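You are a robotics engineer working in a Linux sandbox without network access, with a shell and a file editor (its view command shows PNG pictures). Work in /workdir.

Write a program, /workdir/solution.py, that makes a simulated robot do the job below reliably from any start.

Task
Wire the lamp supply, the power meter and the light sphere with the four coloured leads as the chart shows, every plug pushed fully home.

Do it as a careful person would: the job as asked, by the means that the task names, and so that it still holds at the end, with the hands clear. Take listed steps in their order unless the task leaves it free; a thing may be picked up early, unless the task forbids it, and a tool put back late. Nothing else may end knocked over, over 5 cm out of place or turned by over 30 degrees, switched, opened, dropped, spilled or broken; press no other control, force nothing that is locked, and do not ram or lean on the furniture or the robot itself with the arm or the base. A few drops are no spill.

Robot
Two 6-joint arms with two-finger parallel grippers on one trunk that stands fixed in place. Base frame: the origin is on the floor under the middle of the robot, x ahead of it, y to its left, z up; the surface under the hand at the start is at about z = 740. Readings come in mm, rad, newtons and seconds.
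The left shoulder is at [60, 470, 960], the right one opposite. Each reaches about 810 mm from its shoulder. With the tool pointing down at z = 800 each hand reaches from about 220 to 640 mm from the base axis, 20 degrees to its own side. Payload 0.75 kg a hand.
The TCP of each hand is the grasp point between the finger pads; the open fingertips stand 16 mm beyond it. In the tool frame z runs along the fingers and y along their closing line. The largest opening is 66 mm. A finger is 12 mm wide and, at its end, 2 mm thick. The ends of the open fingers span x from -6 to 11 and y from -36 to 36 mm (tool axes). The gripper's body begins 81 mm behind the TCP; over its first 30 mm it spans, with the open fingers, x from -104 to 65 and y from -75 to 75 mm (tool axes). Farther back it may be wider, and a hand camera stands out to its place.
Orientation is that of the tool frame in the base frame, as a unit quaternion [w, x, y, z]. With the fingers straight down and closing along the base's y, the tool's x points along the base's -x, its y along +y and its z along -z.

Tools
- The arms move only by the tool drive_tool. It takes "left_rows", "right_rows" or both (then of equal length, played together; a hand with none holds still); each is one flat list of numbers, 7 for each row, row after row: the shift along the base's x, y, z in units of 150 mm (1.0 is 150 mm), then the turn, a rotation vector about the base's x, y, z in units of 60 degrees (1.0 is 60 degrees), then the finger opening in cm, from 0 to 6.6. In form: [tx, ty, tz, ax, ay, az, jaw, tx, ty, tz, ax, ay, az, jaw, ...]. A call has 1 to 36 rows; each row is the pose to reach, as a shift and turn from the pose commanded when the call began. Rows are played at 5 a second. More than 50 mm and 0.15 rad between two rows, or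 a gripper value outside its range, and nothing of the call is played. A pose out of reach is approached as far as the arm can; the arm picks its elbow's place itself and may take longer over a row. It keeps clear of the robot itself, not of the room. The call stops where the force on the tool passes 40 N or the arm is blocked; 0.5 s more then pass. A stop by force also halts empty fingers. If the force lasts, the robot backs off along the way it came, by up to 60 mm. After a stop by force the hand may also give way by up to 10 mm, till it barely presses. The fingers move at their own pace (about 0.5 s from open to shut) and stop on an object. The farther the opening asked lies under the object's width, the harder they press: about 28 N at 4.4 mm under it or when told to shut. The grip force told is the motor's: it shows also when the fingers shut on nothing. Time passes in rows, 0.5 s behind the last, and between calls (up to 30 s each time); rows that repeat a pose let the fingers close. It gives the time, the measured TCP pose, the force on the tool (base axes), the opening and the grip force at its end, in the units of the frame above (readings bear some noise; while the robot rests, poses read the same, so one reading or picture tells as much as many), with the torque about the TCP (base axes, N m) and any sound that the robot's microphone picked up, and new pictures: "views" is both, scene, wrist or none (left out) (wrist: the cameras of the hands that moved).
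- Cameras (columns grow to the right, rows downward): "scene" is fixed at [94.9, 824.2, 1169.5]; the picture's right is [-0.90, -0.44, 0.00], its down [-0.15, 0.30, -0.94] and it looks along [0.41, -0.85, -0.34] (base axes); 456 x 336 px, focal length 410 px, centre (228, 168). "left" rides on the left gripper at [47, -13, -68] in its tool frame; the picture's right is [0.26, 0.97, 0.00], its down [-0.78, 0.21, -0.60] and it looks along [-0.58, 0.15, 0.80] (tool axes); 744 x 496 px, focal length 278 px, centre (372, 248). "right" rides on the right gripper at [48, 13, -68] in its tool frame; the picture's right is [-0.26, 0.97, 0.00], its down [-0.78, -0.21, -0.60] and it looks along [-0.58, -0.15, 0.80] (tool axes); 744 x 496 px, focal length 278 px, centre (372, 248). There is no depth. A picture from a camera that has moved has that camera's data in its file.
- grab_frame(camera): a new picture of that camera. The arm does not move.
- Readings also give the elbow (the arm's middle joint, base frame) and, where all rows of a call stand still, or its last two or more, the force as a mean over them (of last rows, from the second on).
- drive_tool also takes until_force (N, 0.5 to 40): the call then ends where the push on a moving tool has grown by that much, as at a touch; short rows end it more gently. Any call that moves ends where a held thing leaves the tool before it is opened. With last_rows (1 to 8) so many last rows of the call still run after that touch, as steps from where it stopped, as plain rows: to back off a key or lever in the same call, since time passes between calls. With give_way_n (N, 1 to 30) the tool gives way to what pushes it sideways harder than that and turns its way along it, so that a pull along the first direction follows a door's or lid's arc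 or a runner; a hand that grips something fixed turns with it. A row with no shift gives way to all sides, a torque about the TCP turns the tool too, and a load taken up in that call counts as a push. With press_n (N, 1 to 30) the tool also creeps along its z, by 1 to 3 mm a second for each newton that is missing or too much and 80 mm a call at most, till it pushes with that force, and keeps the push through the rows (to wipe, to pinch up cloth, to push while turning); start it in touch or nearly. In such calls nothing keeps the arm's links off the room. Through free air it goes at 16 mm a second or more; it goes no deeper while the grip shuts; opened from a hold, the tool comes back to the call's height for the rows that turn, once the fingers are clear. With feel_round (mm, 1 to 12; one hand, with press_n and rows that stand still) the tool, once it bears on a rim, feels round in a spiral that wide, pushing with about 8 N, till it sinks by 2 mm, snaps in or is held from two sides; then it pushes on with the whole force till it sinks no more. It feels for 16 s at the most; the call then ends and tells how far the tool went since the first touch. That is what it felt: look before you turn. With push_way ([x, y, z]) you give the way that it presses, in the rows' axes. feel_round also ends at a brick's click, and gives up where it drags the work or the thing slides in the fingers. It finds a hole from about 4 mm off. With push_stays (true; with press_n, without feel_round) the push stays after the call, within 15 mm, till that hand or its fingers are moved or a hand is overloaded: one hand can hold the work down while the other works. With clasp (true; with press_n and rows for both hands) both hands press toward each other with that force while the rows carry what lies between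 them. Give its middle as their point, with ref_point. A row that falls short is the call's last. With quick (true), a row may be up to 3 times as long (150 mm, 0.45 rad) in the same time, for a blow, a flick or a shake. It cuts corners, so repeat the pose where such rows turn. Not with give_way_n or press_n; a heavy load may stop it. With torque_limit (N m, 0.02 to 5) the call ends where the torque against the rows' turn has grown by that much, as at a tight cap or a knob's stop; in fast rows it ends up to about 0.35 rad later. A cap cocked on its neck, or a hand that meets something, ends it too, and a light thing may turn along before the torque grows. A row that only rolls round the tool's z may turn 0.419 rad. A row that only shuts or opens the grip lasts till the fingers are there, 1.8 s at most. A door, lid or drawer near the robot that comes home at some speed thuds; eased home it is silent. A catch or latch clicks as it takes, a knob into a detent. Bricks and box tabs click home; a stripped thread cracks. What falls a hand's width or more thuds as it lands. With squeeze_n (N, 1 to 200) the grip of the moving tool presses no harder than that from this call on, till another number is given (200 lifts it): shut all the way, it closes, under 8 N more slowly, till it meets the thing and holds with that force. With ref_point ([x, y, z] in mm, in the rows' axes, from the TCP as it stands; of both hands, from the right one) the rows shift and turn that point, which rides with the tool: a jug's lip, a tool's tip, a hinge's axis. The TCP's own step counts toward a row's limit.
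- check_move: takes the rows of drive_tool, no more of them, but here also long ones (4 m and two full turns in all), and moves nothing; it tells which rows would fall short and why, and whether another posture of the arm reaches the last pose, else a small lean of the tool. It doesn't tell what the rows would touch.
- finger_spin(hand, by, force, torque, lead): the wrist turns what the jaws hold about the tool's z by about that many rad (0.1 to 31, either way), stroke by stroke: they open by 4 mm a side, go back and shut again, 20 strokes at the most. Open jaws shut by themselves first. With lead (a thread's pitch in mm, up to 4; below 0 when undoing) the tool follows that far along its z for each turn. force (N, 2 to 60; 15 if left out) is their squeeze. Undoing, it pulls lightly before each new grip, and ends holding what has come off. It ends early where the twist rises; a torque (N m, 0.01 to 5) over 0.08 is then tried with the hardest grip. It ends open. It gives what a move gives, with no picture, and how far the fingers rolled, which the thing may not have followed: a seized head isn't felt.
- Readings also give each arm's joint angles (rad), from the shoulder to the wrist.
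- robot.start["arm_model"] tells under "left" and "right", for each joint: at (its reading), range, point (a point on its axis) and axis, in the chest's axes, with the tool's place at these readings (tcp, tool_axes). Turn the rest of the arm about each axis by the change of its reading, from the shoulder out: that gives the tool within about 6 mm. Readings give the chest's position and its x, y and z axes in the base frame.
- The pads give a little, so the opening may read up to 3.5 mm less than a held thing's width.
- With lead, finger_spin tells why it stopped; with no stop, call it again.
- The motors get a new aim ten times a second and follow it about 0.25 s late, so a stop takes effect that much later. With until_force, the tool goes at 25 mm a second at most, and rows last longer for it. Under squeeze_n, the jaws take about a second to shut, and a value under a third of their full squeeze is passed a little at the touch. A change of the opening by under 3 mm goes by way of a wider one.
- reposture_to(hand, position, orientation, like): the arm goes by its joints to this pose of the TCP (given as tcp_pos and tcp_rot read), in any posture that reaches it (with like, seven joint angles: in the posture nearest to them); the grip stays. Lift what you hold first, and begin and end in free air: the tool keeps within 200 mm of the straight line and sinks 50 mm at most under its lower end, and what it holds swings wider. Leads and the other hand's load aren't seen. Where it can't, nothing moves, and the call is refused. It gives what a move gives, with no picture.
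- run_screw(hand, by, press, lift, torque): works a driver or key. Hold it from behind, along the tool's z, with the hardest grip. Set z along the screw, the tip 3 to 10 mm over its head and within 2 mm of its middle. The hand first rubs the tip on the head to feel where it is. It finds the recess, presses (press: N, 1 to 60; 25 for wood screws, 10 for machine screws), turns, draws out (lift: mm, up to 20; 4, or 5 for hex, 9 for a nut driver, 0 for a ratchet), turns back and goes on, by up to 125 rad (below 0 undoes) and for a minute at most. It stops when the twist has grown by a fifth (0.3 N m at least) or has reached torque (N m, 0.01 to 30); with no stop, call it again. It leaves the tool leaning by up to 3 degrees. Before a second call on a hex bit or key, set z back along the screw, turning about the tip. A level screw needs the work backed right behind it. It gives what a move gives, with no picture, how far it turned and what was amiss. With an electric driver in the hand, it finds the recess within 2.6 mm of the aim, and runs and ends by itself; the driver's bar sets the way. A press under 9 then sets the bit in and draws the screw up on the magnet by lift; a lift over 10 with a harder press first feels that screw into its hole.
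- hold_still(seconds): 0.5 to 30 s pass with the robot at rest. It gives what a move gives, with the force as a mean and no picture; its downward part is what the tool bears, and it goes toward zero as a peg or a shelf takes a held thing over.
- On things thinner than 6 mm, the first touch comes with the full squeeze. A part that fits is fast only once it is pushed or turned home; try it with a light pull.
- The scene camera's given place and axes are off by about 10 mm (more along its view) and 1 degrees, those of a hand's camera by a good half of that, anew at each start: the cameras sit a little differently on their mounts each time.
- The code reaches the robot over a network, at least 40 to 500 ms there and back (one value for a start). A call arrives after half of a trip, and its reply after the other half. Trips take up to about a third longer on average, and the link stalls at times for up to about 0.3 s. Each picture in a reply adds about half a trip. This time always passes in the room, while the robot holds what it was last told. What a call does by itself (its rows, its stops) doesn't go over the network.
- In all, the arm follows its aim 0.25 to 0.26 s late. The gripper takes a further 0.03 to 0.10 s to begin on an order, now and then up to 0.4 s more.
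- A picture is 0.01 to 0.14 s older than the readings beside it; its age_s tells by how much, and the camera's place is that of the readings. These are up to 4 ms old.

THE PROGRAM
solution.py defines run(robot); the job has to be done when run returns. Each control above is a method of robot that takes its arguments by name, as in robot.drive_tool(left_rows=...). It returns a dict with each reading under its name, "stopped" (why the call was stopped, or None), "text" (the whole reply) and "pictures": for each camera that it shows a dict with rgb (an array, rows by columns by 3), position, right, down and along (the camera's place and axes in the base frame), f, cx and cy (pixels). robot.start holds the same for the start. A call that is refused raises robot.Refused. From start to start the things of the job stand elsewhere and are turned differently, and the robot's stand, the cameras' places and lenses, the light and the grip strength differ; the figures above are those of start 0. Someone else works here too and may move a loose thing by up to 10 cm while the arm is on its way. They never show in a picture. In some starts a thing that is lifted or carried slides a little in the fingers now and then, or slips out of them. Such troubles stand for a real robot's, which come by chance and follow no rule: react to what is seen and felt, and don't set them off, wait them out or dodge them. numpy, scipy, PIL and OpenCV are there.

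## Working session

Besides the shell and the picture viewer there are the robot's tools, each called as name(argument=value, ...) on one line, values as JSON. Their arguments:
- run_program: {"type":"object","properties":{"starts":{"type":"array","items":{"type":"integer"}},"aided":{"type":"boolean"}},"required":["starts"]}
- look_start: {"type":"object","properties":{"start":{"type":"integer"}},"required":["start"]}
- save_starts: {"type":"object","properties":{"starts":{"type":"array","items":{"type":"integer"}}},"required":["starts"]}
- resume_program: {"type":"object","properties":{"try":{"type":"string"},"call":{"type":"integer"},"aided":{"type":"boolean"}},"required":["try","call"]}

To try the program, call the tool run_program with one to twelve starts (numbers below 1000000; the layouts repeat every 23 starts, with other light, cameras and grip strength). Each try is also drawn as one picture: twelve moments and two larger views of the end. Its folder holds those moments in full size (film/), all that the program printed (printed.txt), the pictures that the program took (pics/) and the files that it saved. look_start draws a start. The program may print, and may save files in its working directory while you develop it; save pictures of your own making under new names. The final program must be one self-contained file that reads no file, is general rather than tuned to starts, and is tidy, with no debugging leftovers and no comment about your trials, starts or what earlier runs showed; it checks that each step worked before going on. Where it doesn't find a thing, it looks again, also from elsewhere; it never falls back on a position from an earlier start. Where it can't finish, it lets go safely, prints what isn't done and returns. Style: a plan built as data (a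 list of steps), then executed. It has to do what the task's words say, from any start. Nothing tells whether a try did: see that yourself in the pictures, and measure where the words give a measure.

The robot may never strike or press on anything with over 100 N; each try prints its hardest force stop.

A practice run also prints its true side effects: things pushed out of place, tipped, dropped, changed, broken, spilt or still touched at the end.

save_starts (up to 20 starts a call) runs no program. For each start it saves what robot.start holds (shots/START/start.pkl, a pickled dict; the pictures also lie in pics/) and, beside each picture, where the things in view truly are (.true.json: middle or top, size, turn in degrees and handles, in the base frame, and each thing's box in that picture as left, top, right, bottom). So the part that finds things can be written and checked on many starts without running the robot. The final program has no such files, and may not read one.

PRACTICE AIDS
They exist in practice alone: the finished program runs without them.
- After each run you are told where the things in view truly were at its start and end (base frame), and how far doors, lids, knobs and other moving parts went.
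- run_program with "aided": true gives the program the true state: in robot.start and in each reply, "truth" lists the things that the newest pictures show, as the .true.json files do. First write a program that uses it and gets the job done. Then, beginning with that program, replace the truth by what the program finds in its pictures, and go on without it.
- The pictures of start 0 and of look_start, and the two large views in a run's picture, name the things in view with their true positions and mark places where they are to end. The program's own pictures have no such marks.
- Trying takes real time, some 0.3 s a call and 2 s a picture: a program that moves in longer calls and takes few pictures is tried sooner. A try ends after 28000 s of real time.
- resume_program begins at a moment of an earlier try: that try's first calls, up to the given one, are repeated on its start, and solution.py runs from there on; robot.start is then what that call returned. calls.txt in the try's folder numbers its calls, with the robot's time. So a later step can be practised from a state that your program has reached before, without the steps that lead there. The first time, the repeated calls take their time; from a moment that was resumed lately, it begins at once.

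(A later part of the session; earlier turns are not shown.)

```bash
cd /workdir && sed -n 290,560p src/f_job.py
```

```text
            return shifted(plug, (min(0, -65 - plug[0, 3]), 0, CARRY_HEIGHT - plug[2, 3]))

        hold = self.hold
        way = [goal] if apart(hold.plug, goal) < 30 else [raised(hold.plug), raised(goal), goal]
        hold.arm.move(*map(hold.tool_for, way), pace=20)

    def others(self, socket):
        """Where the other leads run, and the cables of the plugs that are in, seen from above."""
        leads = map(self.ends, WIRING.keys() - {SOCKET_COLOUR[socket]})
        return [cable_course(*ends) for ends in leads if len(ends) == 2] + [in_front_of(k) for k in self.depths]

    def place_costs(self, socket, plug, places):
        """What speaks against each of these poses on the table, for a plug that is bound for a socket."""
        partners = [end for end in self.ends(SOCKET_COLOUR[socket]) if apart(end, plug) > 20]
        others, edge = self.others(socket), self.ready[0].calibration.base()[0, 3] + TABLE_EDGE

        def cost(place):
            spans = [(partner[1, 3] - place[1, 3]) * np.sign(socket - other_end(socket)) for partner in partners]
            return (sum(4 * nearness(place[:2, 3], points, 45) for points in others) + abs(heading(place)) / 40
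                    + sum(max(0, span - 230, 70 - span) / 25 for span in spans) + max(0, edge + 70 - place[0, 3]) / 4
                    + abs(place[1, 3] - SOCKET_Y[socket]) / 150 + abs(place[0, 3] + 90) / 150)

        return np.array([cost(place) for place in places])

    def free_places(self, socket, plug):
        """Poses on the table for a plug that is bound for a socket, the best first."""
        places = np.array([frame((x, SOCKET_Y[socket] + y, BODY_HALF[2]), turned(yaw)) for x in (-70, -105, -140, -175)
                           for y in range(-300, 301, 25) for yaw in (0, -30, 30, -70, 70)])
        return places[self.place_costs(socket, plug, places).argsort()[:300]]

    def can_lay(self, grasp, plug, place):
        return (pose_cost(grasp.arm, [grasp.tool(place)], self.boxes()) < 1.6
                and grasp.arm.room(shifted(grasp.tool(blend(plug, place, 0.5)), (0, 0, 50))) > 0.03)

    def better_place(self, socket, plug):
        """A grasp and a pose on the table that bring a plug within one move of its socket, or at least nearer."""
        grasps = [best_grasp(arm, tilt, plug, self.boxes(), yaw) for arm in self.ready for yaw in (0, 180)
                  for tilt in (23, 5, 36, -12)]
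        grasps = sorted((grasp for grasp in grasps if grasp.cost < np.inf),
                        key=lambda grasp: grasp.cost + tilt_cost(grasp.tilt) / 3 + grasp.yaw / 200)
        fallback = None
        for place in self.free_places(socket, plug):
            if apart(place, plug) > 40 or place[:3, 0] @ plug[:3, 0] < 0.8:
                grasp = next((grasp for grasp in grasps[:6] if self.can_lay(grasp, plug, place)), None)
                if grasp and direct_grasp(self.ready, place, socket, self.boxes()):
                    return grasp, place
                fallback = fallback or (grasp and (grasp, place))
        if not fallback:
            raise Snag(f"the {SOCKET_COLOUR[socket]} plug lies where no hand can take it")
        return fallback

    def lay_down(self, place):
        hold, arm = self.hold, self.hold.arm
        goal = hold.grasp.tool(place) @ hold.pose
        goal = shifted(goal, (0, 0, -min(carry(goal, np.r_[BODY, RELIEF, PIN])[:, 2].min(), 1)))
        self.carry_to(shifted(goal, (0, 0, 15)))
        arm.move(hold.tool_for(goal), pace=6)
        arm.grip(GRASP_OPENING)
        self.hold = None
        self.note(hold.colour, place, SURE)
        arm.move(shifted(arm.tool, (0, 0, 35)), pace=12)

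    def drags(self, socket, plug, view):
        """Ways to drag a plug by its cable: cost, grasp, where it is taken and let go, and where the plug ends."""
        others, boxes = self.others(socket), self.boxes()
        for spot_cost, spot in LooseSearch(view, SOCKET_COLOUR[socket], view.clear).trace_cable(plug):
            grasp = min((best_grasp(arm, 15, spot, boxes, yaw) for arm in self.ready for yaw in (0, 180)),
                        key=lambda option: option.cost)
            stops = [spot @ frame(axes=turned(yaw)) @ frame((-length, 0, 12))
                     for yaw in range(-75, 76, 25) for length in (70, 95, 120)]
            places = [stop @ frame((apart(spot, plug), 0, -10)) for stop in stops]
            for stop, place, cost in zip(stops, places, self.place_costs(socket, plug, places)):
                way = np.linspace(spot[:2, 3], stop[:2, 3], 8)[2:]
                cost += sum(3 * nearness(way, points, 30) for points in others) + max(0, 80 - apart(place, plug)) / 15
                cost += spot_cost + grasp.cost + pose_cost(grasp.arm, [grasp.tool(stop)], boxes)
                yield cost, grasp, spot, stop, place

    def draw_out(self, socket):
        """Take the cable some way behind a plug, and drag the plug clear of whatever lies over or beside it."""
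        colour, plug = SOCKET_COLOUR[socket], self.plug_for(socket)
        self.mishaps[socket], self.draws[socket] = 0, self.draws[socket] + 1
        view = self.look_at(carry(level(plug), (-70, 0, 0)), 200, 0)
        cost, grasp, spot, stop, place = min(self.drags(socket, plug, view), key=lambda drag: drag[0])
        if cost == np.inf:
            raise Trouble(f"the {colour} cable lies where no hand can take it")
        arm = grasp.arm
        self.travel(arm, grasp.above(spot), jaw=GRASP_OPENING)
        arm.approach(grasp.tool(spot), (0, 0, -20), jaw=18)
        arm.grip(9)
        arm.move(shifted(arm.tool, (0, 0, -1 - carry(arm.tool, FINGERTIP)[2])), pace=6)
        arm.grip(0)
        self.doubt(colour)
        if arm.opening < 1.5:
            raise Snag(f"the fingers did not close on the {colour} cable")
        arm.move(shifted(arm.tool, (0, 0, 12)), grasp.tool(stop), pace=12)
        self.note(colour, plug, 0.0)
        self.note(colour, place, SURE)
        self.open_hands()

    def let_go(self, caught):
        """After a mishap: lay down what a hand holds, in a free place or, if it is caught, back where it was."""
        hold = self.hold
        in_socket = hold and pin_tip(hold.plug)[0] > -5 and apart(hold.plug, plug_in(hold.socket, 5)) < 20
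        if hold and hold.arm.opening > 3:
            if in_socket:
                hold.arm.move(shifted(hold.arm.tool, (-35, 0, 0)), pace=6)
            places = (place for place in self.free_places(hold.socket, hold.plug)
                      if self.can_lay(hold.grasp, level(hold.plug), place))
            self.lay_down(hold.origin if caught else next(places, hold.origin))
        elif hold:
            self.note(hold.colour, shifted(hold.plug, (0, 0, BODY_HALF[2] - hold.plug[2, 3])), 0.1)
            if in_socket:
                self.depths[hold.socket] = 0.0
        self.open_hands()

    def open_hands(self):
        self.hold = None
        for arm in self.ready:
            if arm.jaw == 0:
                arm.grip(GRASP_OPENING)
            if arm.tool[2, 3] < 60:
                arm.move(arm.tool @ frame((0, 0, -30)), pace=12)

    # ------------------------------------------------------------ plugging in

    def connect(self, socket):
        """Fetch the plug for a socket and push it home. One that keeps giving trouble is first drawn into the open."""
        try:
            if socket in self.depths:
                self.inspect(socket)
            else:
                if self.mishaps[socket] >= PATIENCE:
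                    self.draw_out(socket)
                self.fetch(socket)
                self.insert(self.enter())
            if self.depths[socket] < HOME:
                self.push_home(socket)
        except Trouble as trouble:
            self.mishaps[socket] += PATIENCE if isinstance(trouble, Snag) else 1
            raise

    def fetch(self, socket):
        """Take the plug so that it can go into its socket; if it lies badly for that, first lay it elsewhere."""
        for _ in range(4):
            plug = self.plug_for(socket)
            grasp = direct_grasp(self.ready, resting(plug), socket, self.boxes())
            if grasp:
                return self.take(socket, plug, grasp)
            grasp, place = self.better_place(socket, resting(plug))
            self.take(socket, plug, grasp)
            self.lay_down(place)
        raise Trouble(f"the {SOCKET_COLOUR[socket]} plug does not come within reach of its socket")

    def enter(self):
        """Bring the pin of the held plug into the mouth of its socket. Gives the mouth's place."""
        hold, arm, socket = self.hold, self.hold.arm, self.hold.socket
        view, hole = hold.check(), socket_point(socket)
        roll = hold.roll_for_socket()

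        def tool_at(depth):
            return hold.tool_for(shifted(plug_in(socket, depth, roll), hole - socket_point(socket)))

        self.carry_to(plug_in(socket, -30, roll))
        peek = shifted(tool_at(-16), best_peek(view, hold.pose, tool_at(-16), hole))
        arm.stroke(peek, RUN_UP)
        correction = (peek - arm.tool)[:3, 3]
        hole = find_hole(hold.check(), hole, hold.plug, 4.0)
        depth, misses = -4.0, 0
        for _ in range(24):
            hold.roll_for_socket()
            arm.stroke(shifted(tool_at(depth), correction), RUN_UP)
            hole = find_hole(hold.check(), hole, hold.plug, 2.0)
            tip = pin_tip(hold.plug) - hole
            if depth > 0 and np.linalg.norm(tip[1:] - spiral(misses)[1:]) < 1.5:
                arm.push((7.5 - np.clip(tip[0], 2, 4), 0, 0), 2, pin_tip(hold.pose))
                hold.check()
                if pin_tip(hold.plug)[0] > 5:
                    return hole
                misses += 1
            error = spiral(misses) + [depth, 0, 0] - tip
            if depth < 0:
                correction += error * (1 if np.linalg.norm(error[1:]) > 1.2 else 0.7)
                depth = 3.5 if np.linalg.norm(error[1:]) < 1.2 else depth
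            else:
                correction[1:] += 0.5 * np.clip(error[1:], -2.5, 2.5)
        raise Trouble(f"the {hold.colour} plug does not find the socket {SOCKETS[socket]}")

    def insert(self, hole):
        """Push the held plug on, keeping it in line with the socket, until it snaps in or goes no farther."""
        hold, arm = self.hold, self.hold.arm
        travel = PIN_LENGTH + 1 - pin_tip(hold.plug)[0]
        for force in (10, 3, 3):
            hold.push(hole, travel, force)
            if "snap" in arm.reply.get("heard", ""):
                hold.push(hole, 1, 2)
                break
            hold.check()
            if pin_tip(hold.plug)[0] < 8 or abs(pitch_of(hold.plug)) > 9:
                raise Trouble(f"the {hold.colour} plug jams in the mouth of {SOCKETS[hold.socket]}")
            if arm.reply["stopped"] or carry(inverse(hold.pose), PAD_MIDDLE)[0] > 7:
                break
            travel = 1
        self.hold, self.depths[hold.socket] = None, 0.0
        self.release(arm, hold.socket)

    def release(self, arm, socket):
        """Let go of a plug in its socket, and see how deep it sits."""
        arm.relax()
        arm.grip(32)
        arm.move(arm.tool @ frame((0, 0, -35)), pace=12)
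        self.judge(arm.look(), socket)

    def judge(self, view, socket):
        plug = find_seated_plug(view, SOCKET_COLOUR[socket], socket)
        for tilt, yaw in ((22, 0), (30, 25), (30, -25)):
            if plug is None or pin_tip(plug)[0] < HOME and not yaw:
                view = self.look_at(socket_point(socket) - [20, 0, 0], 150, tilt, yaw)
                plug = find_seated_plug(view, SOCKET_COLOUR[socket], socket)
        if plug is None:
            self.depths.pop(socket, None)
            raise Trouble(f"there is no {SOCKET_COLOUR[socket]} plug in {SOCKETS[socket]}")
        self.depths[socket] = pin_tip(plug)[0]

    def take_seated(self, socket, along):
        """Close the fingers on a plug in its socket, this far from the middle of its body."""
        below = frame((-90, SOCKET_Y[socket], BODY_HALF[2]))
        holds = [Hold(socket, grasp, inverse(grasp.tool(np.eye(4), along)), below)
                 for grasp in itertools.starmap(Grasp, itertools.product(self.ready, (23, 30, 37)))]
        hold = min(holds, key=lambda hold: best_roll(hold.arm, hold.pose, socket)[0] + 0.5 * hold.arm.parked)
        tool = hold.tool_for(plug_in(socket, self.depths[socket], best_roll(hold.arm, hold.pose, socket)[1]))
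        self.travel(hold.arm, tool @ frame((0, 0, -35)), jaw=32)
        hold.arm.approach(tool, 20 * tool[:3, 2], GRASP_OPENING)
        hold.arm.grip(0)
        return hold

    def push_home(self, socket):
        """Take a plug that is partly in by its neck, so that the fingers bear on the back of its body, and push.

        If that does not bring it home, something is in between: it is taken again, to be pulled out.
        """
        hold = self.take_seated(socket, RELIEF_END)
        arm, line = hold.arm, hold.plug[:3, 3]
        for travel, force in ((PIN_LENGTH + 3 - self.depths[socket], 3), (1, 8), (1, 5), (0, 4)):
            if arm.opening > 2 and not arm.reply["stopped"]:
                hold.push(line, travel, force)
        self.release(arm, socket)
        if self.depths[socket] < HOME:
            self.hold = self.take_seated(socket, -3)
            del self.depths[socket]
            raise Trouble(f"the plug in {SOCKETS[socket]} does not go fully home")

    def inspect(self, socket):
        self.judge(self.look_at(socket_point(socket) - [20, 0, 0], 150, 22), socket)
```

```bash
cd /workdir && cat src/c_plugs.py
```

```text
# ---------------------------------------------------------------- plugs

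def rod(*stations):
    """Points round the x axis, at (x, radius) stations."""
    turn = np.linspace(0, 2 * np.pi, 16, endpoint=False)
    return np.array([(x, radius * np.cos(a), radius * np.sin(a)) for x, radius in stations for a in turn])


BEVEL = 2.2
BODY = np.array([np.multiply(side, BODY_HALF - BEVEL + BEVEL * unit(np.array(way, float)))
                 for side in itertools.product((1, -1), repeat=3)
                 for way in itertools.product((0, 1), repeat=3) if any(way)])
RELIEF = rod((-BODY_HALF[0], 4.5), (RELIEF_END, 3.0))
PIN = rod((BODY_HALF[0], PIN_RADIUS), (PIN_TIP - 1.5, PIN_RADIUS), (PIN_TIP, 1.0))
CABLE_STUB = rod((RELIEF_END, CABLE_RADIUS), (RELIEF_END - 12, CABLE_RADIUS + 1))


def plug_in(socket, depth, roll=0.0):
    """The pose of a plug whose pin is this deep in a socket (below 0: in front of it)."""
    return frame(socket_point(socket) + [depth - PIN_TIP, 0, 0], turned(0, 0, roll))


def hull_of(view, pose, solid):
    pixels = view.project(carry(pose, solid))
    order = cv2.convexHull(pixels.astype(np.float32), returnPoints=False)[:, 0]
    sides = np.roll(pixels[order], -1, 0) - pixels[order]
    return solid[order], pixels[order], sides


def plug_outline(view, pose, counts=(44, 20)):
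    """Points of a plug that make its outline in this view (plug frame), and the outward normals there (pixels)."""
    hulls = [hull_of(view, pose, solid) for solid in (BODY, RELIEF, PIN, CABLE_STUB)]
    outline = []
    for part, count in enumerate(counts):
        corners, _, sides = hulls[part]
        ends = np.r_[0, np.cumsum(np.linalg.norm(sides, axis=1))]
        at = np.interp((np.arange(count) + 0.5) / count * ends[-1], ends, np.arange(len(ends)))
        side, share = at.astype(int) % len(corners), (at % 1)[:, None]
        points = corners[side] * (1 - share) + np.roll(corners, -1, 0)[side] * share
        normals = unit(sides[side])[:, ::-1] * [1, -1]
        beside = view.project(carry(pose, points)) + normals
        free = np.ones(count, bool)
        for other, (_, pixels, edges) in enumerate(hulls):
            if other != part:
                free &= ((beside[:, None] - pixels) * unit(edges)[:, ::-1] * [1, -1]).sum(2).max(1) > 0.7
        outline.append((points[free], normals[free]))
    return [np.concatenate(column) for column in zip(*outline)]


class PlugSearch:
    """Lays the shape of a plug of one colour on a picture."""
    BLEED = 0.35

    def __init__(self, view, colour, sight, unknown=0.5):
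        self.view, self.mask = view, view.masks[colour]
        self.contrast = contrast_image(view.rgb, colour)
        self.other_leads = np.max([mask for other, mask in view.masks.items() if other != colour], 0)
        self.evidence = np.maximum(self.mask * sight, unknown * np.maximum(1 - sight, self.other_leads))

    def outline(self, pose):
        points, normals = plug_outline(self.view, pose)
        scale = self.view.focal / np.linalg.norm(pose[:3, 3] - self.view.eye)
        return points, self.view.project(carry(pose, points)), normals, scale

    def in_sight(self, pixels, normals):
        """Which points of an outline are hidden neither by a finger nor by another lead."""
        return (self.view.sees(pixels + 2 * normals) & self.view.sees(pixels - normals)
                & (sample(self.other_leads, pixels - 2 * normals) < 0.5))

    def colour_at(self, points):
        return sample(self.evidence, self.view.project(points))

    def filled(self, pose):
        """How much a plug's back shows its colour."""
        return self.colour_at(carry(pose, [(x, y, 3) for x in range(-24, 13, 3) for y in (-2, 2)])).mean()

    def colour_match(self, pose):
        """The share of the outline in sight that has the colour inside and not outside, and the share in sight."""
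        _, pixels, normals, scale = self.outline(pose)
        gap = max(2.2, 1.5 * scale) * normals
        seen = self.in_sight(pixels, gap / 2)
        fits = sample(self.mask, pixels - gap) - sample(self.mask, pixels + gap) > 0.35
        return (fits & seen).sum() / max(seen.sum(), 1), seen.mean()

    def edge_match(self, pose):
        """The share of the outline in sight that lies on an edge of the picture."""
        _, pixels, normals, _ = self.outline(pose)
        offset, before, after = find_edges(self.contrast, pixels, normals, 3)
        seen = self.in_sight(pixels, normals)
        return (seen & (np.abs(offset + self.BLEED) < 1.2) & (after - before > 10)).sum() / max(seen.sum(), 12)

    def slide(self, pose, steps):
        """Of the given small steps from a pose, the one that best lays the outline round the colour."""
        points, _, normals, scale = self.outline(pose)
        pixels = self.view.project(np.einsum("nij,kj->nki", pose[:3] @ steps, np.c_[points, np.ones(len(points))]))
        gaps = [gap * max(1.2, scale) * normals for gap in (1, 2.2)]
        contrast = sum(sample(self.evidence, pixels - gap) - sample(self.evidence, pixels + gap) for gap in gaps)
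        return pose @ steps[contrast.mean(1).argmax()]

    def fit(self, pose, spread):
        """Lay the outline on the picture's edges. The spread is how far the plug may leave the given pose."""
        error = np.zeros(6)
        for reach in (2.0, 1.2, 1.0):
            points, pixels, normals, scale = self.outline(pose @ nudge(error))
            offset, before, after = find_edges(self.contrast, pixels, normals, max(reach * scale, 1.5))
            good = self.in_sight(pixels + normals * offset[:, None], normals) & (after - before > 10)
            weight = good / 0.7 / np.sqrt(1 + (offset / max(0.4 * reach * scale, 0.7)) ** 4)
            slopes = [((self.view.project(carry(pose @ nudge(error + step), points)) - pixels) * normals).sum(1) / 1e-4
                      for step in np.eye(6) * 1e-4]
            rows = np.vstack([np.diag(1 / np.array(spread)), np.transpose(slopes) * weight[:, None]])
            error += np.linalg.lstsq(rows, np.r_[-error / spread, (offset + self.BLEED) * weight], rcond=None)[0]
        return pose @ nudge(error)


class LooseSearch(PlugSearch):
    """Finds plugs that lie on the table or across another lead."""
    BLEED = 0.45
    # How a plug may rest: the height of its middle, and its pitch.
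    RESTS = [(6.5, 0), (9, -8), (10, 10), (12, -14), (14, 0), (15, 20), (18, -26), (21, 0), (21, 32)]
    STEPS = np.array([frame((x, y, 0), turned(yaw)) for x in range(-14, 15, 2) for y in range(-4, 5)
                      for yaw in range(-12, 13, 4)])
    SPREAD = (6, 6, 1.0, 0.15, 0.04, 0.3)
    TRIALS = np.array([frame(axes=turned(yaw)) @ frame((x, y, 0)) for yaw in range(0, 360, 10)
                       for x in range(-12, 13, 3) for y in (-4, -2, 0, 2, 4)])
    INSIDE = [*itertools.product((-13, -6, 0, 6, 10, 13), (-4.5, 4.5)), *itertools.product(range(-45, -17, 4), [0])]
    OUTSIDE = [*itertools.product(range(-12, 13, 8), (-11, 11)), *itertools.product((19, 23), (-5, 5)),
               *itertools.product((-20, -25), (-8, 8)), *itertools.product((36, 40, 44), [0])]

    def __init__(self, view, colour, sight):
        super().__init__(view, colour, sight, unknown=0.3)

    def locate(self, guess):
        """The pose of the plug near a guess. Only from nearby can it be told how the plug rests."""
        starts = [guess]
        if np.linalg.norm(guess[:3, 3] - self.view.eye) < 190:
            middle = self.view.project(guess[:3, 3])
            starts += [frame(self.view.hit(middle, 2, height), turned(heading(guess), pitch) @ turned(roll=roll))
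                       for roll in (0, -30, 30) for height, pitch in self.RESTS]
        best = (-np.inf, guess)
        for start in starts:
            pose = self.fit(self.slide(start, self.STEPS), self.SPREAD)
            match, seen = self.colour_match(pose)
            raised = max(0, abs(pose[2, 3] - BODY_HALF[2]) - 1.5) + max(0, abs(pitch_of(pose)) - 3) / 3
            score = (match + self.edge_match(pose)) / 2 - 0.3 * (1 - seen) - min(raised / 40, 0.08)
            best = max(best, (score, pose), key=lambda entry: entry[0])
            if best[0] > 0.9:
                break
        return best[1]

    def track(self, guess):
        """The pose of a plug that is still about where it was, or None."""
        pose = self.locate(guess)
        match, seen = self.colour_match(pose)
        return pose if match + self.edge_match(pose) > 1.25 and seen > 0.4 else None

    def cable_share(self, pose, side):
        """How much cable leaves the plug's rear (side -1) or lies before its pin (side 1)."""
        fan = [[(side * x, slope * (x - 27), 0) for x in range(36, 52, 3)] for slope in np.linspace(-0.5, 0.5, 11)]
        return self.colour_at(carry(level(pose), fan)).mean(1).max()

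    def thick_spots(self):
        """Places on the table where the colour is wider than a cable."""
        across = np.arange(-400.0, 400) + self.view.eye[1]
        grid = np.stack(np.meshgrid(np.arange(-380.0, 120), across, [BODY_HALF[2]], indexing="ij"), -1)[:, :, 0]
        flat = (self.colour_at(grid) > 0.5).astype(np.uint8)
        depth = cv2.GaussianBlur(cv2.distanceTransform(flat, cv2.DIST_L2, 5), (0, 0), 2.5)
        peaks = (depth == cv2.dilate(depth, np.ones((15, 15)))) & (depth > 3.8) & (depth < 18)
        return [spot for spot in grid[peaks] if unit(self.view.eye - spot)[2] > 0.35 and abs(spot[1]) < 600]

    def find_all(self):
        """[(trust, pose)] of the plugs in the picture, no two of them in one place."""
        inside, outside = (np.einsum("nij,kj->nki", self.TRIALS[:, :3], [(x, y, 0, 1) for x, y in points])
                           for points in (self.INSIDE, self.OUTSIDE))
        found, kept = [], []
        for spot in self.thick_spots():
            around = np.minimum(*(self.colour_at(spot + outside + [0, 0, z]) for z in (-5, 5)))
            scores = self.colour_at(spot + inside).mean(1) - around.mean(1)
            backward = self.TRIALS[:, :3, 0] @ self.TRIALS[scores.argmax(), :3, 0] < 0
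            for best in (scores.argmax(), (scores * backward).argmax()):
                if scores[best] > max(0.55, scores.max() - 0.2):
                    pose = self.locate(shifted(self.TRIALS[best], spot))
                    found.append((self.trust(pose), pose))
        for trust, pose in sorted(found, key=lambda entry: -entry[0]):
            if trust and all(np.linalg.norm(difference(other, pose)[:3] * [0.5, 1.2, 0.5]) > 14 for _, other in kept):
                kept.append((trust, pose))
        return kept

    def trust(self, pose):
        match, seen = self.colour_match(pose)
        tail = self.cable_share(pose, -1) - self.cable_share(pose, 1)
        whole = seen > 0.7 and self.view.sees(self.view.project(carry(pose, np.r_[BODY, CABLE_STUB]))).all()
        return match * (0.8 + 0.2 * tail) * (1 if whole and tail > 0 else 0.6) * (match > 0.55 and seen > 0.55)

    def covered(self, pose, rear, front):
        """Whether another lead passes over this stretch of a plug's axis."""
        spine = [(x, 0, np.interp(x, (-60, RELIEF_END, -BODY_HALF[0]), (-3, 0, 3))) for x in range(rear, front)]
        return np.convolve(self.hidden_by_lead(carry(pose, spine)), np.ones(3) / 3).max() > 0.6

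    def hidden_by_lead(self, points):
        return sample(self.other_leads * self.view.clear * (1 - self.mask), self.view.project(points))

    def trace_cable(self, plug):
        """[(cost, pose)] of places to take the cable behind a plug, each with the pose of a plug lying there.

        Good ones have nothing beside them, and lie behind any lead that passes over the cable near the plug.
        """
        pose = shifted(level(plug), (0, 0, BODY_HALF[2] - 1.5 - plug[2, 3])) @ frame((RELIEF_END, 0, 0))
        ahead = np.array(list(itertools.product(range(-16, 0, 2), (-1.5, 0, 1.5), [-1])))
        along = [(x, 0, -1) for x in range(-8, 9, 2)]
        beside = list(itertools.product(range(-14, 15, 2), (-15, -12, -9, -6, 6, 9, 12, 15), [-1]))
        spots = []
        for count in range(16):
            turn = max(range(-24, 25, 3),
                       key=lambda yaw: self.colour_at(carry(pose, ahead @ turned(yaw).T)).mean() - abs(yaw) / 500)
            pose = pose @ frame(axes=turned(turn)) @ frame((-8, 0, 0))
            if count < 8 and self.hidden_by_lead(carry(pose, along)).mean() > 0.15:
                spots = [(max(cost, 6), spot) for cost, spot in spots]
            cable = sample(self.mask * self.view.clear, self.view.project(carry(pose, along))).mean()
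            crowd = sample(np.maximum(self.mask, self.other_leads), self.view.project(carry(pose, beside))).mean()
            spots.append((10 * (1 - cable) + 40 * crowd + count / 12, pose))
        return spots


def table_in_sight(view, boxes):
    """1 where neither a finger nor one of the boxes hides the table."""
    covered = np.zeros(view.clear.shape, np.uint8)
    for low, high in boxes:
        corners = np.array(list(itertools.product(*np.linspace(low, high, 6).T)))
        corners = corners[(corners - view.eye) @ view.camera[:3, 2] > 10]
        if len(corners):
            view.paint(covered, corners)
    return view.clear * (1 - covered)


HELD_SPREAD = (2, 0.6, 2, 0.02, 0.05, 0.02)
HELD_STEPS = np.array([frame((x, 0, z), turned(0, pitch)) for x in range(-12, 13, 2) for z in range(-6, 7)
                       for pitch in range(-30, 31, 5)])
SEATED_SPREAD = (3, 2, 1, 0.2, 0.02, 0.02)
SEATED_STEPS = np.array([frame((x, y, 0)) for x in range(-14, 4) for y in range(-3, 4)])


def find_held_plug(view, colour, expected):
    """The pose of the plug between the fingers, also if it has slid; None if it is not there."""
    search = PlugSearch(view, colour, view.clear)
    squared = view.tool @ between_pads(inverse(view.tool) @ expected)
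    poses = [search.fit(pose, HELD_SPREAD) for pose in (expected, search.slide(squared, HELD_STEPS))]
    best = max(poses, key=lambda pose: search.edge_match(pose) + 0.1 * (pose is poses[0]))
    return best if search.edge_match(best) > 0.5 and search.filled(best) > 0.55 else None


def find_seated_plug(view, colour, socket):
    """The pose of the plug of this colour in a socket; None if there is none."""
    search = PlugSearch(view, colour, view.clear)
    pose = max((search.fit(search.slide(plug_in(socket, PIN_LENGTH, roll), SEATED_STEPS), SEATED_SPREAD)
                for roll in (-30, 0, 30)), key=search.edge_match)
    sure = search.edge_match(pose) > 0.6 and search.filled(pose) > 0.6
    panel = np.median(np.r_[0, view.hit(find_panel_foot(view, [socket]), 2, PANEL_FOOT)[:, 0]])
    return shifted(pose, (-0.75 * panel, 0, 0)) if sure and 4 < pin_tip(pose)[0] < PIN_LENGTH + 3.5 else None


def pin_tip(plug):
    return carry(plug, (PIN_TIP, 0, 0))


def resting(plug):
    """A loose plug's pose without its roll, and without the scatter of the fit if it lies flat."""
    if plug[2, 3] > BODY_HALF[2] + 3 or abs(pitch_of(plug)) > 6:
        return frame(plug[:3, 3], turned(heading(plug), pitch_of(plug)))
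    return shifted(level(plug), (0, 0, 0.6 * (BODY_HALF[2] - plug[2, 3])))


def between_pads(held):
    """A plug's pose in the tool frame, once the closing pads have centred and squared it."""
    along, across = unit(held[:3, 0] * [1, 0, 1]), np.array([0, -np.sign(held[0, 0]), 0])
    return frame(held[:3, 3] * [1, 0, 1], np.transpose([along, across, np.cross(along, across)]))


def plug_cover(view, plug):
    """1 where a plug covers the picture."""
    cover = np.zeros(view.clear.shape, np.uint8)
    for solid in (BODY, RELIEF, PIN):
        view.paint(cover, carry(plug, solid))
    return cv2.dilate(cover, np.ones((5, 5)))


def free_spot(view, colour, plug):
    """Where along a lying plug's body the fingertips meet the least of other leads."""
    leads = (sum(view.masks.values()) - view.masks[colour] * plug_cover(view, plug)) * view.clear
    tips = np.array(list(itertools.product(range(-8, 9, 2), range(-14, 15, 2), (-3, 5))), float)
    return min(np.arange(-9.0, 4), key=lambda along: abs(along + 3) / 300
               + sample(leads, view.project(carry(resting(plug), tips + [along, 0, 0]))).mean())


def solid_mask(view, colour, width):
    """1 where a colour shows at least this many pixels wide."""
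    mask = (view.masks[colour] * view.clear > 0.45).astype(np.uint8)
    return cv2.morphologyEx(mask, cv2.MORPH_OPEN, np.ones((width, width)))


def leads_over(view, colour, plug):
    """For each other lead, the area (mm²) that each pixel shows of it over the front of a held plug."""
    zone = np.zeros(view.clear.shape, np.uint8)
    view.paint(zone, carry(plug, list(itertools.product((-10, 28), (-9, 9), (2, 18)))))
    area = (np.linalg.norm(plug[:3, 3] - view.eye) / view.focal) ** 2
    return np.dstack([solid_mask(view, other, 6) * zone * area for other in WIRING if other != colour])


def upper_lead(view, colours, point):
    """Of two leads that cross near a point, the one that the picture shows unbroken; None if that is not clear."""
    masks = [solid_mask(view, colour, 3) for colour in colours]
    meeting = np.min([cv2.dilate(mask, np.ones((11, 11))) for mask in masks], 0)
    _, zones, _, middles = cv2.connectedComponentsWithStats(cv2.dilate(meeting, np.ones((21, 21))))
    near = [k for k in range(1, len(middles)) if np.linalg.norm(view.hit(middles[k], 2, 0) - point) < 70]

    def cuts(colour, mask):
        """Black is too like the shadows to be judged, so the other lead decides."""
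        areas = [cv2.connectedComponentsWithStats(mask * (zones == k))[2][1:, cv2.CC_STAT_AREA] for k in near]
        return 0.5 if colour == "black" else any((pieces > 35).sum() > 1 for pieces in areas)

    first, second = map(cuts, colours, masks)
    return colours[int(first > second)] if near and first != second else None


def best_peek(view, held, tool, hole):
    """The small step aside from a pose that lets the camera best see a socket past the fingers and the held plug."""
    free = view.clear * (1 - plug_cover(view, view.tool @ held))

    def shown(aside):
        ring = carry(view.tool @ inverse(shifted(tool, aside)), hole + (RING_RADIUS + 2) * SPOKES)
        return sample(free, view.project(ring)).mean() - np.linalg.norm(aside) / 50

    return np.array(max(itertools.product([0], range(-16, 17, 2), range(-16, 1, 2)), key=shown), float)


def find_hole(view, expected, plug, reach):
    """The middle of the socket in front of a held plug; the expected place if too little of its ring shows."""
    ring = fit_ring(view, expected, reach, plug_cover(view, plug))
    return view.hit(ring.pixel, 0, 0.0) if ring and ring.share > 0.35 else expected
```

```bash
cd /workdir && cat src/b_pictures.py
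```

```text
# ---------------------------------------------------------------- pictures

def sample(image, pixels):
    """Bilinear values of an image at (..., 2) pixel positions."""
    flat = np.asarray(pixels, np.float32).reshape(-1, 2)
    count = len(flat)
    grid = np.zeros((count // 1000 + 1, 1000, 2), np.float32)
    grid.reshape(-1, 2)[:count] = flat
    values = cv2.remap(image, grid, None, cv2.INTER_LINEAR, borderMode=cv2.BORDER_REPLICATE)
    return values.reshape((-1,) + image.shape[2:])[:count].reshape(np.shape(pixels)[:-1] + image.shape[2:])


def contrast_image(rgb, colour):
    """An image that rises from a plug of this colour to whatever lies round it."""
    if colour == "black":
        return 14 * (2 * np.sqrt(rgb[..., 1] + 5) - np.sqrt(rgb[..., 0] + 5))
    return rgb ** 2 / 255 @ np.float32({"red": (-1, 1, 0), "yellow": (-1, 0, 1), "blue": (0, 1, -1)}[colour])


def colour_masks(rgb):
    """For each colour of lead, how much each pixel looks like it (0 to 1)."""
    red, green, blue = np.moveaxis(cv2.GaussianBlur(rgb, (0, 0), 0.6), -1, 0)

    def over(a, b, low, high):
        return np.clip(((a - b) / (a + b + 30) - low) / (high - low), 0, 1)

    masks = {"yellow": over(np.minimum(red, green), blue, 0.06, 0.16) * over(2 * green, red + blue, 0.0, 0.03),
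             "blue": over(blue, np.maximum(red, green), 0.02, 0.10) * over(blue, red, 0.08, 0.16)}
    masks["red"] = over(red, green, 0.06, 0.16) * (1 - masks["yellow"])
    level = cv2.GaussianBlur(contrast_image(rgb, "black"), (0, 0), 0.7)
    around = cv2.blur(cv2.morphologyEx(cv2.blur(level, (5, 5)), cv2.MORPH_CLOSE, np.ones((61, 61))), (9, 9))
    darker = 1 - level / np.maximum(around, 150) + 0.12 * (1 - over(green, red, 0.03, 0.12))
    coloured = cv2.dilate(sum(masks.values()), np.ones((3, 3)))
    masks["black"] = np.clip((darker - 0.2) / 0.14, 0, 1) * np.clip(1 - 2 * coloured, 0, 1)
    return masks


def finger_solids(opening):
    """Convex pieces that cover both fingers, in the tool frame."""
    sections = [(16, -1.5, 8.3, 0, 2), (-24, -16, 16.8, 4, 19.5), (-36, -20, 21, 5, 33), (-60, -26, 24, 6, 36),
                (-90, -26, 26, 3, 40)]
    rings = [[(x, y + opening / 2, z) for x in (front, back) for y in (inner, outer)]
             for z, front, back, inner, outer in sections]
    return [np.array(a + b) * [1, side, 1] for a, b in zip(rings, rings[1:]) for side in (1, -1)]


class View:
    """A picture of a hand camera, with the arm's joint angles and the camera's pose in the bench frame."""

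    def __init__(self, picture, angles, opening):
        self.rgb = np.asarray(picture["rgb"], np.float32)
        self.focal = picture["f"]
        self.centre = np.array([picture["cx"], picture["cy"]]) - 0.5
        self.angles, self.opening = angles, opening
        self.tool = self.camera = self.clear = None

    def settle(self, tool, mount):
        """Set the camera's pose, and mark as clear what the fingers do not cover."""
        self.tool, self.camera = tool, tool @ mount
        covered = np.zeros(self.rgb.shape[:2], np.uint8)
        for solid in finger_solids(self.opening):
            self.paint(covered, carry(tool, solid))
        covered[[0, -1]] = covered[:, [0, -1]] = 1
        self.clear = 1 - cv2.dilate(covered, np.ones((3, 3))).astype(np.float32)

    def masks(self):
        return colour_masks(self.rgb)

    @property
    def eye(self):
        return self.camera[:3, 3]

    def project(self, points):
        local = (np.asarray(points, float) - self.eye) @ self.camera[:3, :3]
        return local[..., :2] / np.maximum(local[..., 2:], 2.0) * self.focal + self.centre

    def rays(self, pixels):
        flat = (np.asarray(pixels, float) - self.centre) / self.focal
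        return np.concatenate([flat, np.ones_like(flat[..., :1])], -1) @ self.camera[:3, :3].T

    def hit(self, pixels, axis, level):
        """Where the rays through these pixels meet the plane on which that coordinate has this level."""
        rays = self.rays(pixels)
        return self.eye + rays * ((level - self.eye[axis]) / rays[..., axis])[..., None]

    def sees(self, pixels):
        return sample(self.clear, pixels) > 0.99

    def paint(self, mask, points):
        outline = cv2.convexHull(np.round(self.project(points) * 8).astype(np.int32))
        cv2.fillConvexPoly(mask, outline, 1, shift=3)


def find_edges(image, pixels, normals, reach, step=0.25):
    """Along each normal, the offset of the steepest rise of the image, and the values before and after it."""
    offsets = np.arange(-reach - 2.5, reach + 2.6, step)
    profile = sample(image, pixels[:, None] + normals[:, None] * offsets[:, None])
    profile = cv2.GaussianBlur(profile, (13, 1), 0.5 / step)
    near, far = round(1 / step), round(2.5 / step)
    inner = np.arange(far, len(offsets) - far)
    best = inner[(profile[:, inner + near] - profile[:, inner - near]).argmax(1)]
    rows = np.arange(len(pixels))
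    return offsets[best], profile[rows, best - far], profile[rows, best + far]


def fit_mount(views, told):
    """The camera's pose on the hand, from the outline of the open fingers."""
    half = np.mean([view.opening for view in views]) / 2
    focal, centre = views[0].focal, views[0].centre
    image = np.mean([view.rgb[..., 1] for view in views], 0)
    lines = np.array([[(-1.5, 0, 16), (-16, 4, -24)], [(-1.5, 0, 16), (8.3, 0, 16.1)],
                      [(8.3, 1.9, 16.1), (14.3, 15.1, -14)]]) + [0, half, 0]
    lines = np.concatenate([lines, lines * [1, -1, 1]])
    share = np.linspace(0.12, 0.88, 12)[:, None]
    points = np.concatenate([a + share * (b - a) for a, b in lines])
    along = np.repeat(lines[:, 1] - lines[:, 0], len(share), 0)
    inside = np.sign(points[:, 1:2]) * [0, half + 2, 0] + [3, 0, 0]

    def mount(error):
        return frame(told[:3, 3] + error[:3], rot(error[3:]) @ told[:3, :3])

    def project(error, where):
        local = carry(inverse(mount(error)), where)
        return local[..., :2] / local[..., 2:] * focal + centre

    def outline(error):
        pixels = project(error, points)
        normals = unit(project(error, points + 0.01 * along) - pixels)[:, ::-1] * [1, -1]
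        return pixels, normals * np.sign(((pixels - project(error, inside)) * normals).sum(1, keepdims=True))

    error = np.zeros(6)
    normals = outline(error)[1]
    shifts = np.array(list(itertools.product(range(-18, 19, 2), range(-14, 15, 2), range(-22, 23, 2))), float)
    trials, flattened = project(error, points - shifts[:, None]), np.clip(image, 50, 110)
    contrast = sum(sample(flattened, trials + k * normals) - sample(flattened, trials - k * normals) for k in (3, 8))
    error[:3] = shifts[contrast.mean(1).argmax()]
    for reach in (10, 5, 3):
        pixels, normals = outline(error)
        offset, before, after = find_edges(image, pixels, normals, reach)
        edge, good = pixels + normals * offset[:, None], after - before > 15
        error = least_squares(lambda e: np.r_[((project(e, points) - edge) * normals).sum(1) * good,
                                              e / [8, 8, 8, 0.004, 0.004, 0.004]],
                              error, loss="soft_l1", x_scale="jac").x
    return mount(error)


# ---------------------------------------------------------------- sockets

SPOKES = np.array([(0, np.cos(turn), np.sin(turn)) for turn in np.linspace(0, 2 * np.pi, 48, endpoint=False)])


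@dataclass
class Ring:
    pixel: np.ndarray
    point: np.ndarray
    red: bool
    share: float


def fit_ring(view, guess, reach=2.5, hidden=None, roundness=0.35):
    """The socket ring near a guessed point; its distance follows from its size. None if there is no ring."""
    centre, radius = np.array(guess, float), RING_RADIUS
    green = view.rgb[..., 1] ** 2
    for span in (reach, 1.2):
        pixels = view.project(centre + radius * SPOKES)
        outward = view.project(centre + (radius + 1) * SPOKES) - pixels
        scale = np.linalg.norm(outward, axis=1).mean()
        if not 0.3 < scale < 8:
            return None
        offset, before, after = find_edges(green, pixels, unit(outward), max(span * scale, 1.5))
        edge = pixels + unit(outward) * offset[:, None]
        good = view.sees(edge) & (before < 0.56 * after)
        if hidden is not None:
            good &= sample(hidden, edge) == 0
        rim = view.hit(edge, 0, centre[0])[:, 1:]
        for tolerance in (2.0, 1.0, 0.5, 0.3, 0.3):
            if good.sum() < 12:
                return None
            miss = np.linalg.norm(rim - centre[1:], axis=1) - radius
            weight = good / (1 + (miss / tolerance) ** 2)
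            rows = np.vstack([np.c_[unit(rim - centre[1:]), np.ones(len(rim))] * weight[:, None], [0, 0, 0.5]])
            step = np.linalg.lstsq(rows, np.r_[miss * weight, 0.5 * (RING_RADIUS - radius)], rcond=None)[0]
            centre[1:] += step[:2]
            radius += step[2]
        if not 4 < radius < 14:
            return None
    good &= np.abs(miss) < max(roundness, 0.6 / scale)
    if good.sum() < 12:
        return None
    face = np.median(sample(view.rgb, view.project(centre + 0.6 * radius * SPOKES[good])), 0)
    around = np.median(sample(view.rgb, view.project(centre + 1.3 * radius * SPOKES[good])), 0)
    if face[1] > 0.7 * around[1]:
        return None
    tint = face / (around + 1)
    return Ring(view.project(centre), view.eye + (centre - view.eye) * RING_RADIUS / radius,
                tint[0] > 1.6 * tint[1] and tint[0] > 0.5, good.mean())


def find_rings(view):
    """All whole socket rings in a picture."""
    green = view.rgb[..., 1].astype(np.uint8)
    background = cv2.morphologyEx(cv2.blur(green, (3, 3)), cv2.MORPH_CLOSE, np.ones((61, 61)))
    rings = []
    for level in (0.55, 0.7):
        dark = (green < level * background).astype(np.uint8)
        for outline in cv2.findContours(dark, cv2.RETR_LIST, cv2.CHAIN_APPROX_NONE)[0]:
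            area = -cv2.contourArea(outline, True)
            if not 40 < area < 4000 or area < 0.88 * cv2.contourArea(cv2.convexHull(outline)):
                continue
            pixel = outline[:, 0].mean(0)
            if view.rays(pixel)[0] < 0.3 or any(np.linalg.norm(pixel - ring.pixel) < 4 for ring in rings):
                continue
            shape = view.hit(outline[:, 0], 0, view.eye[0] + 100) - view.eye
            size = np.sqrt(cv2.contourArea(shape[:, 1:].astype(np.float32)) * (1 + len(outline) / 2 / area) / np.pi)
            ring = fit_ring(view, view.eye + shape.mean(0) * RING_RADIUS / size, roundness=1.0)
            if ring and ring.share > 0.8:
                distance = np.linalg.norm(ring.point - view.eye)
                hole = sample(view.rgb, ring.pixel)[1] < 0.7 * sample(background, ring.pixel)
                if hole and abs(ring.point[2] - SOCKET_Z) < 20 + 0.12 * distance:
                    rings.append(ring)
    return rings


def row_misfit(view, rings, indices):
    """How badly these rings fit these sockets of a straight row that may stand anywhere."""
    rows, wanted = [], []
    for ring, index in zip(rings, indices):
        ray = ring.point - view.eye
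        along = np.outer(unit(ray), unit(ray))
        weight = ((np.eye(3) - along) / 0.001 + along / 0.08) / np.linalg.norm(ray)
        rows.append(np.hstack([weight, weight * SOCKET_Y[index]]))
        wanted.append(weight @ ray)
    line, misfit = np.linalg.lstsq(np.vstack(rows), np.concatenate(wanted), rcond=None)[:2]
    return misfit.sum() + ((np.linalg.norm(line[3:]) - 1) / 0.06) ** 2


def name_rings(view, rings):
    """Tell the sockets by their spacing alone: {socket index: ring}, empty if that is not clear."""
    rings = sorted(rings, key=lambda ring: -np.arctan2(*(ring.point - view.eye)[1::-1]))
    for count in range(min(len(rings), len(SOCKETS)), 3, -1):
        readings = [(row_misfit(view, some, indices), dict(zip(indices, some)))
                    for some in itertools.combinations(rings, count)
                    for indices in itertools.combinations(range(len(SOCKETS)), count)
                    if all(ring.red == (index % 2 == 0) for ring, index in zip(some, indices))]
        readings = sorted(readings, key=lambda reading: reading[0]) + [(np.inf, {})] * 2
        if readings[0][0] < 5 * count and readings[1][0] > readings[0][0] + 8:
            return readings[0][1]
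    return {}


def socket_point(index):
    return np.array([0.0, SOCKET_Y[index], SOCKET_Z])


def match_rings(view, rings, within):
    """Tell the sockets by where they are expected: {socket index: ring}."""
    found = {}
    for ring in rings:
        places = np.array([socket_point(k) for k in range(len(SOCKETS))]) - view.eye
        misses = np.linalg.norm(np.cross(places, unit(view.rays(ring.pixel))), axis=1)
        index = min(range(0 if ring.red else 1, len(SOCKETS), 2), key=lambda k: misses[k])
        size = np.linalg.norm(ring.point - view.eye) / np.linalg.norm(places[index])
        if misses[index] < within and abs(size - 1) < 0.2:
            found[index] = ring
    return found


def greenness(rgb):
    return (rgb[..., 1] - rgb[..., 0]) / (rgb[..., 1] + rgb[..., 0] + 20)


def find_panel_foot(view, indices):
    """Pixels of the line in which the panels meet the table, under the given sockets."""
    points = np.array([[0, SOCKET_Y[k] + aside, PANEL_FOOT] for k in indices for aside in (-16, -6, 6, 16)], float)
    pixels = view.project(points)
    down = view.project(points - [0, 0, 1]) - pixels
    offset, before, after = find_edges(-view.rgb[..., 0], pixels, unit(down), 4 * np.linalg.norm(down, axis=1).mean())
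    edge = pixels + unit(down) * offset[:, None]
    above, below = edge - 3 * unit(down), edge + 3 * unit(down)
    good = view.sees(above) & view.sees(below)
    return edge[good & (greenness(sample(view.rgb, below)) > greenness(sample(view.rgb, above)) + 0.15)]


class Calibration:
    """What turns one arm's joint readings into true poses in the bench frame.

    Its values: the base in the bench frame (x, y, z, yaw), five joint offsets and the hand's own small offset.
    """
    SPREAD = np.array([300, 300, 10, 0.3, 0.008, 0.008, 0.05, 0.03, 0.04, 1.5, 1.5, 1.5, 0.004, 0.004, 0.004])
    PLAY = np.array([0.002, 0.0012, 0.0012, 0.0012, 0.0015, 0.0015])

    def __init__(self, chain, mount):
        self.chain, self.mount = chain, mount
        self.restart()

    def restart(self, base=None):
        """Forget all sightings. Without a better guess the bench is taken to stand half a metre ahead."""
        self.prior = np.r_[(-500.0, 0.0) if base is None else base, -TABLE_HEIGHT, np.zeros(12)]
        self.values = self.prior.copy()
        self.sightings = []

    def base(self, values=None):
        values = self.values if values is None else values
        return frame(values[:3], rot([0, 0, values[3]]))

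    def tool(self, angles, values=None):
        values = self.values if values is None else values
        return self.base(values) @ self.chain.forward(angles + np.r_[0, values[4:9]]) @ nudge(values[9:])

    def angles(self, tool, near, margin=0.02):
        """The joint readings at which the tool truly has this pose, or None if it is out of reach."""
        offsets = np.r_[0, self.values[4:9]]
        found = self.chain.solve(inverse(self.base()) @ tool @ inverse(nudge(self.values[9:])), near + offsets, margin)
        return None if found is None else found - offsets

    def place(self, view):
        view.settle(self.tool(view.angles), self.mount)

    def misses(self, sighting, values, play=0.0):
        view, rings, foot = sighting
        view.camera = self.tool(view.angles + play, values) @ self.mount
        points = np.array([socket_point(k) for k in rings])
        across = view.project(points) - [pixel for pixel, _ in rings.values()]
        size = np.linalg.norm(points - view.eye, axis=1) / [distance for _, distance in rings.values()] - 1
        off_line = unit(view.rays(foot)) @ unit(np.cross(view.eye - [0, 0, PANEL_FOOT], [0, 1, 0])) * view.focal
        return np.r_[across.ravel() / 0.3, size / 0.12, off_line / 0.8]

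    def add(self, view, rings):
        rings = {k: (ring.pixel, np.linalg.norm(ring.point - view.eye)) for k, ring in rings.items()}
        self.sightings.append((view, rings, np.zeros((0, 2))))
        self.refit()
        self.sightings[-1] = (view, rings, find_panel_foot(view, rings))
        return self.refit()

    def refit(self):
        """Fit all sightings, allowing for some play of the joints in each. Gives the misfit that remains."""
        whiteners = []
        for sighting in self.sightings:
            rest = self.misses(sighting, self.values)
            play = np.array([self.misses(sighting, self.values, step) - rest for step in np.diag(self.PLAY)])
            variance, ways = np.linalg.eigh(np.eye(len(rest)) + play.T @ play)
            whiteners.append(ways / np.sqrt(variance) @ ways.T)

        def residuals(values):
            return np.concatenate([w @ self.misses(s, values) for w, s in zip(whiteners, self.sightings)]
                                  + [(values - self.prior) / self.SPREAD])

        fit = least_squares(residuals, self.values, x_scale="jac", loss="soft_l1", f_scale=2.0, ftol=1e-4, max_nfev=30)
        self.values = fit.x
        return np.sqrt(np.mean(residuals(fit.x) ** 2))
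```

```bash
cd /workdir && cat t8.py; echo ------; cat t10.py; echo ------; cat t9.py; echo -----; ls runs runs/011* | head -60; cat tr.sh; cat lg.sh; ls tmp | head -50
```

```text
from tset import *
for r in sorted(glob.glob(f'runs/{sys.argv[1]}*')):
    D=load(r[5:]);o=origin(D);H={k:[] for k in range(8)};first={}
    for i,d in enumerate(D):
        if 'socket' in d: first.setdefault(d['socket'],i)
        for t in d['truth'] or []:
            if 'plug' in t['name'] and abs(t['centre'][2]-785)<3:
                k=np.abs(t['centre'][1]-o[1]-SOCKET_Y).argmin();x=t['centre'][0]-o[0]+13.5
                if k in first and (not H[k] or H[k][-1][1]!=x): H[k].append((i,x))
    print(r[9:],' | '.join(f'{k}: '+' '.join(f'v{i}:{x:.0f}' for i,x in h[:6]) for k,h in H.items() if any(x<0 for i,x in h)))
------
from tset import *
import lib
from multiprocessing import Pool
cv2.setNumThreads(1)
old=lib.plug_outline
def variant(keep):
    def f(v,p,counts=(44,20)):
        a,n=old(v,p,counts);k=keep(a[:,0]);return a[k],n[k]
    return f
V={'all':lambda x:x<99,'nofront':lambda x:x<13,'norear':lambda x:(x>-13)|(x<-16.5)}
def one(r):
    D=load(r);o=origin(D);E=[]
    for d in D:
        if 'socket' not in d or not d['plugs'] or d['tag'].startswith('release'): continue
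        k=d['socket'];T=[t for t in d['truth'] if t['name']==d['colour']+' plug' and abs(t['centre'][1]-o[1]-SOCKET_Y[k])<5]
        if not T: continue
        v=mk(d);row=[k,17+T[0]['centre'][0]-(o[0]-13.5)]
        for name in V:
            lib.plug_outline=variant(V[name])
            for sp in ((3,2,1,.2,.02,.02),(3,2,.3,.2,.02,.02)):
                lib.SEATED_SPREAD=sp;p=find_seated_plug(v,d['colour'],k);row.append(np.nan if p is None else pin_tip(p)[0])
        E.append(row)
    return E
if __name__=='__main__':
    R=np.array(sum(Pool(2).map(one,[r[5:] for r in sorted(glob.glob('runs/01[012]_*'))]),[]));np.set_printoptions(precision=2)
    for c,s in LEAD_SOCKETS.items():
        A=R[np.isin(R[:,0],s)&(R[:,1]>=17)];print(c,len(A),np.nanmean(A[:,2:],0),np.nanstd(A[:,2:],0),np.isnan(A[:,2:]).sum(0))
    A=R[R[:,1]<=15];print('pinched',np.nanmean(A[:,1:],0),np.nanmax(A[:,2:],0))
------
from tset import *
def cover(v,colour,plug):
    s=LooseSearch(v,colour,v.clear)
    xs=np.arange(-60,15.)
    px=v.project(carry(plug,[(x,0,np.interp(x,(-60,-26,-16),(-3,0,3))) for x in xs]))
    own=sample(s.mask,px);oth=sample(s.other_leads*v.clear,px)
    f=np.convolve(oth*(1-own),np.ones(3)/3,'same')
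    return f.max(),xs[f.argmax()]
R=[];B={c:[] for c in WIRING}
for r in [r[5:] for r in sorted(glob.glob('runs/01[01]_*'))]:
    D=load(r);L=open(f'runs/{r}/printed.txt').read().split('\n');o=origin(D)
    for l in L:
        if l.startswith('  TAKE'): c=l.split()[2];first=True
        if l.startswith('    track') and 'False' not in l:
            i=int(l.split()[1])
            if D[i]['tag'].startswith('take') and first:
                first=False;v=mk(D[i]);f,x=cover(v,c,D[i]['plugs'][0])
                R.append((f,draw(v,[],0.7,v.project(carry(D[i]['plugs'][0],[-25,0,0])),(170,200),f'{r[9:]}:{i} {c[:3]} {f:.2f} {x:.0f}')))
    for d in D:
        if 'socket' in d and d['plugs'] and not d['tag'].startswith('release'):
            v=mk(d);s=PlugSearch(v,d['colour'],v.clear);p=s.fit(d['plugs'][0],SEATED_SPREAD)
            pts,px,n,_=s.outline(p);off,b,a=find_edges(s.contrast,px,n,3);g=s.in_sight(px,n)&(a-b>10)
            B[d['colour']].append([np.median(off[g&m]) if (g&m).any() else np.nan for m in (abs(pts[:,0])<13,pts[:,0]>14.5,(pts[:,0]<-14)&(pts[:,0]>-16.5),pts[:,0]<-17)])
np.set_printoptions(precision=2)
for c in B: print(c,np.nanmean(B[c],0),np.nanstd(B[c],0))
R.sort(key=lambda e:-e[0]);print(len(R),np.array([e[0] for e in R][:50]));sheet([e[1] for e in R[:40]],10)
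-----
runs:
003_start0
004_start0
004_start13
004_start3
005_start0
006_start0
007_start0
008_start23
008_start24
008_start25
008_start27
008_start28
008_start29
008_start30
008_start31
008_start32
008_start34
008_start39
008_start42
009_start23
009_start32
010_start47
010_start48
010_start52
010_start54
010_start55
010_start57
010_start62
010_start65
011_start69
011_start72
011_start73
011_start74
011_start76
011_start79
011_start81
011_start82
011_start84
011_start86
011_start88
011_start90
012_start102
012_start109
012_start111

runs/011_start69:
calls.txt
film
film.png
moves.pkl
pics
printed.txt
solution.py
views.pkl

runs/011_start72:
calls.txt
film
film.png
#!/bin/bash
# tr.sh run-prefix: troubles per try
for d in runs/$1*; do echo "== ${d#runs/} $(grep -E '^cpu' $d/printed.txt) $(grep -c '  TAKE' $d/printed.txt) takes $(grep -c "snap" $d/printed.txt) snaps"; awk '/^    (held|see|track|depth)/{v=($1=="depth")?$3:$2} /^(connect|inspect|find|park|calibrate|letting|Not done|Traceback|[A-Za-z]*Error)|PUSH_HOME|DRAW|!call.*(stopped|reach|thud|pop)/ && !/: done$/ && !/still empty/{print "  v" v, substr($0,1,110)}' $d/printed.txt; done
#!/bin/bash
# lg.sh run from to : log lines between two view ids
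awk -v a=$2 -v b=$3 '/^    (held|see|track|depth)/{v=($1=="depth")?$3:$2} v>=a && v<=b' runs/$1/printed.txt | grep -v ": done$" | sed -E 's/\[ +/[/g; s/ +\]/]/g; s/  +/ /g; s/-0\.([] ])/0\1/g' | cut -c1-${4:-150}
ba0.pkl
ba13.pkl
ba3.pkl
depth.npy
fing.pkl
m.png
m1.png
m2.png
m3.png
sfm0.pkl
sfm13.pkl
sfm3.pkl
sock0.pkl
sock13.pkl
sock3.pkl
```

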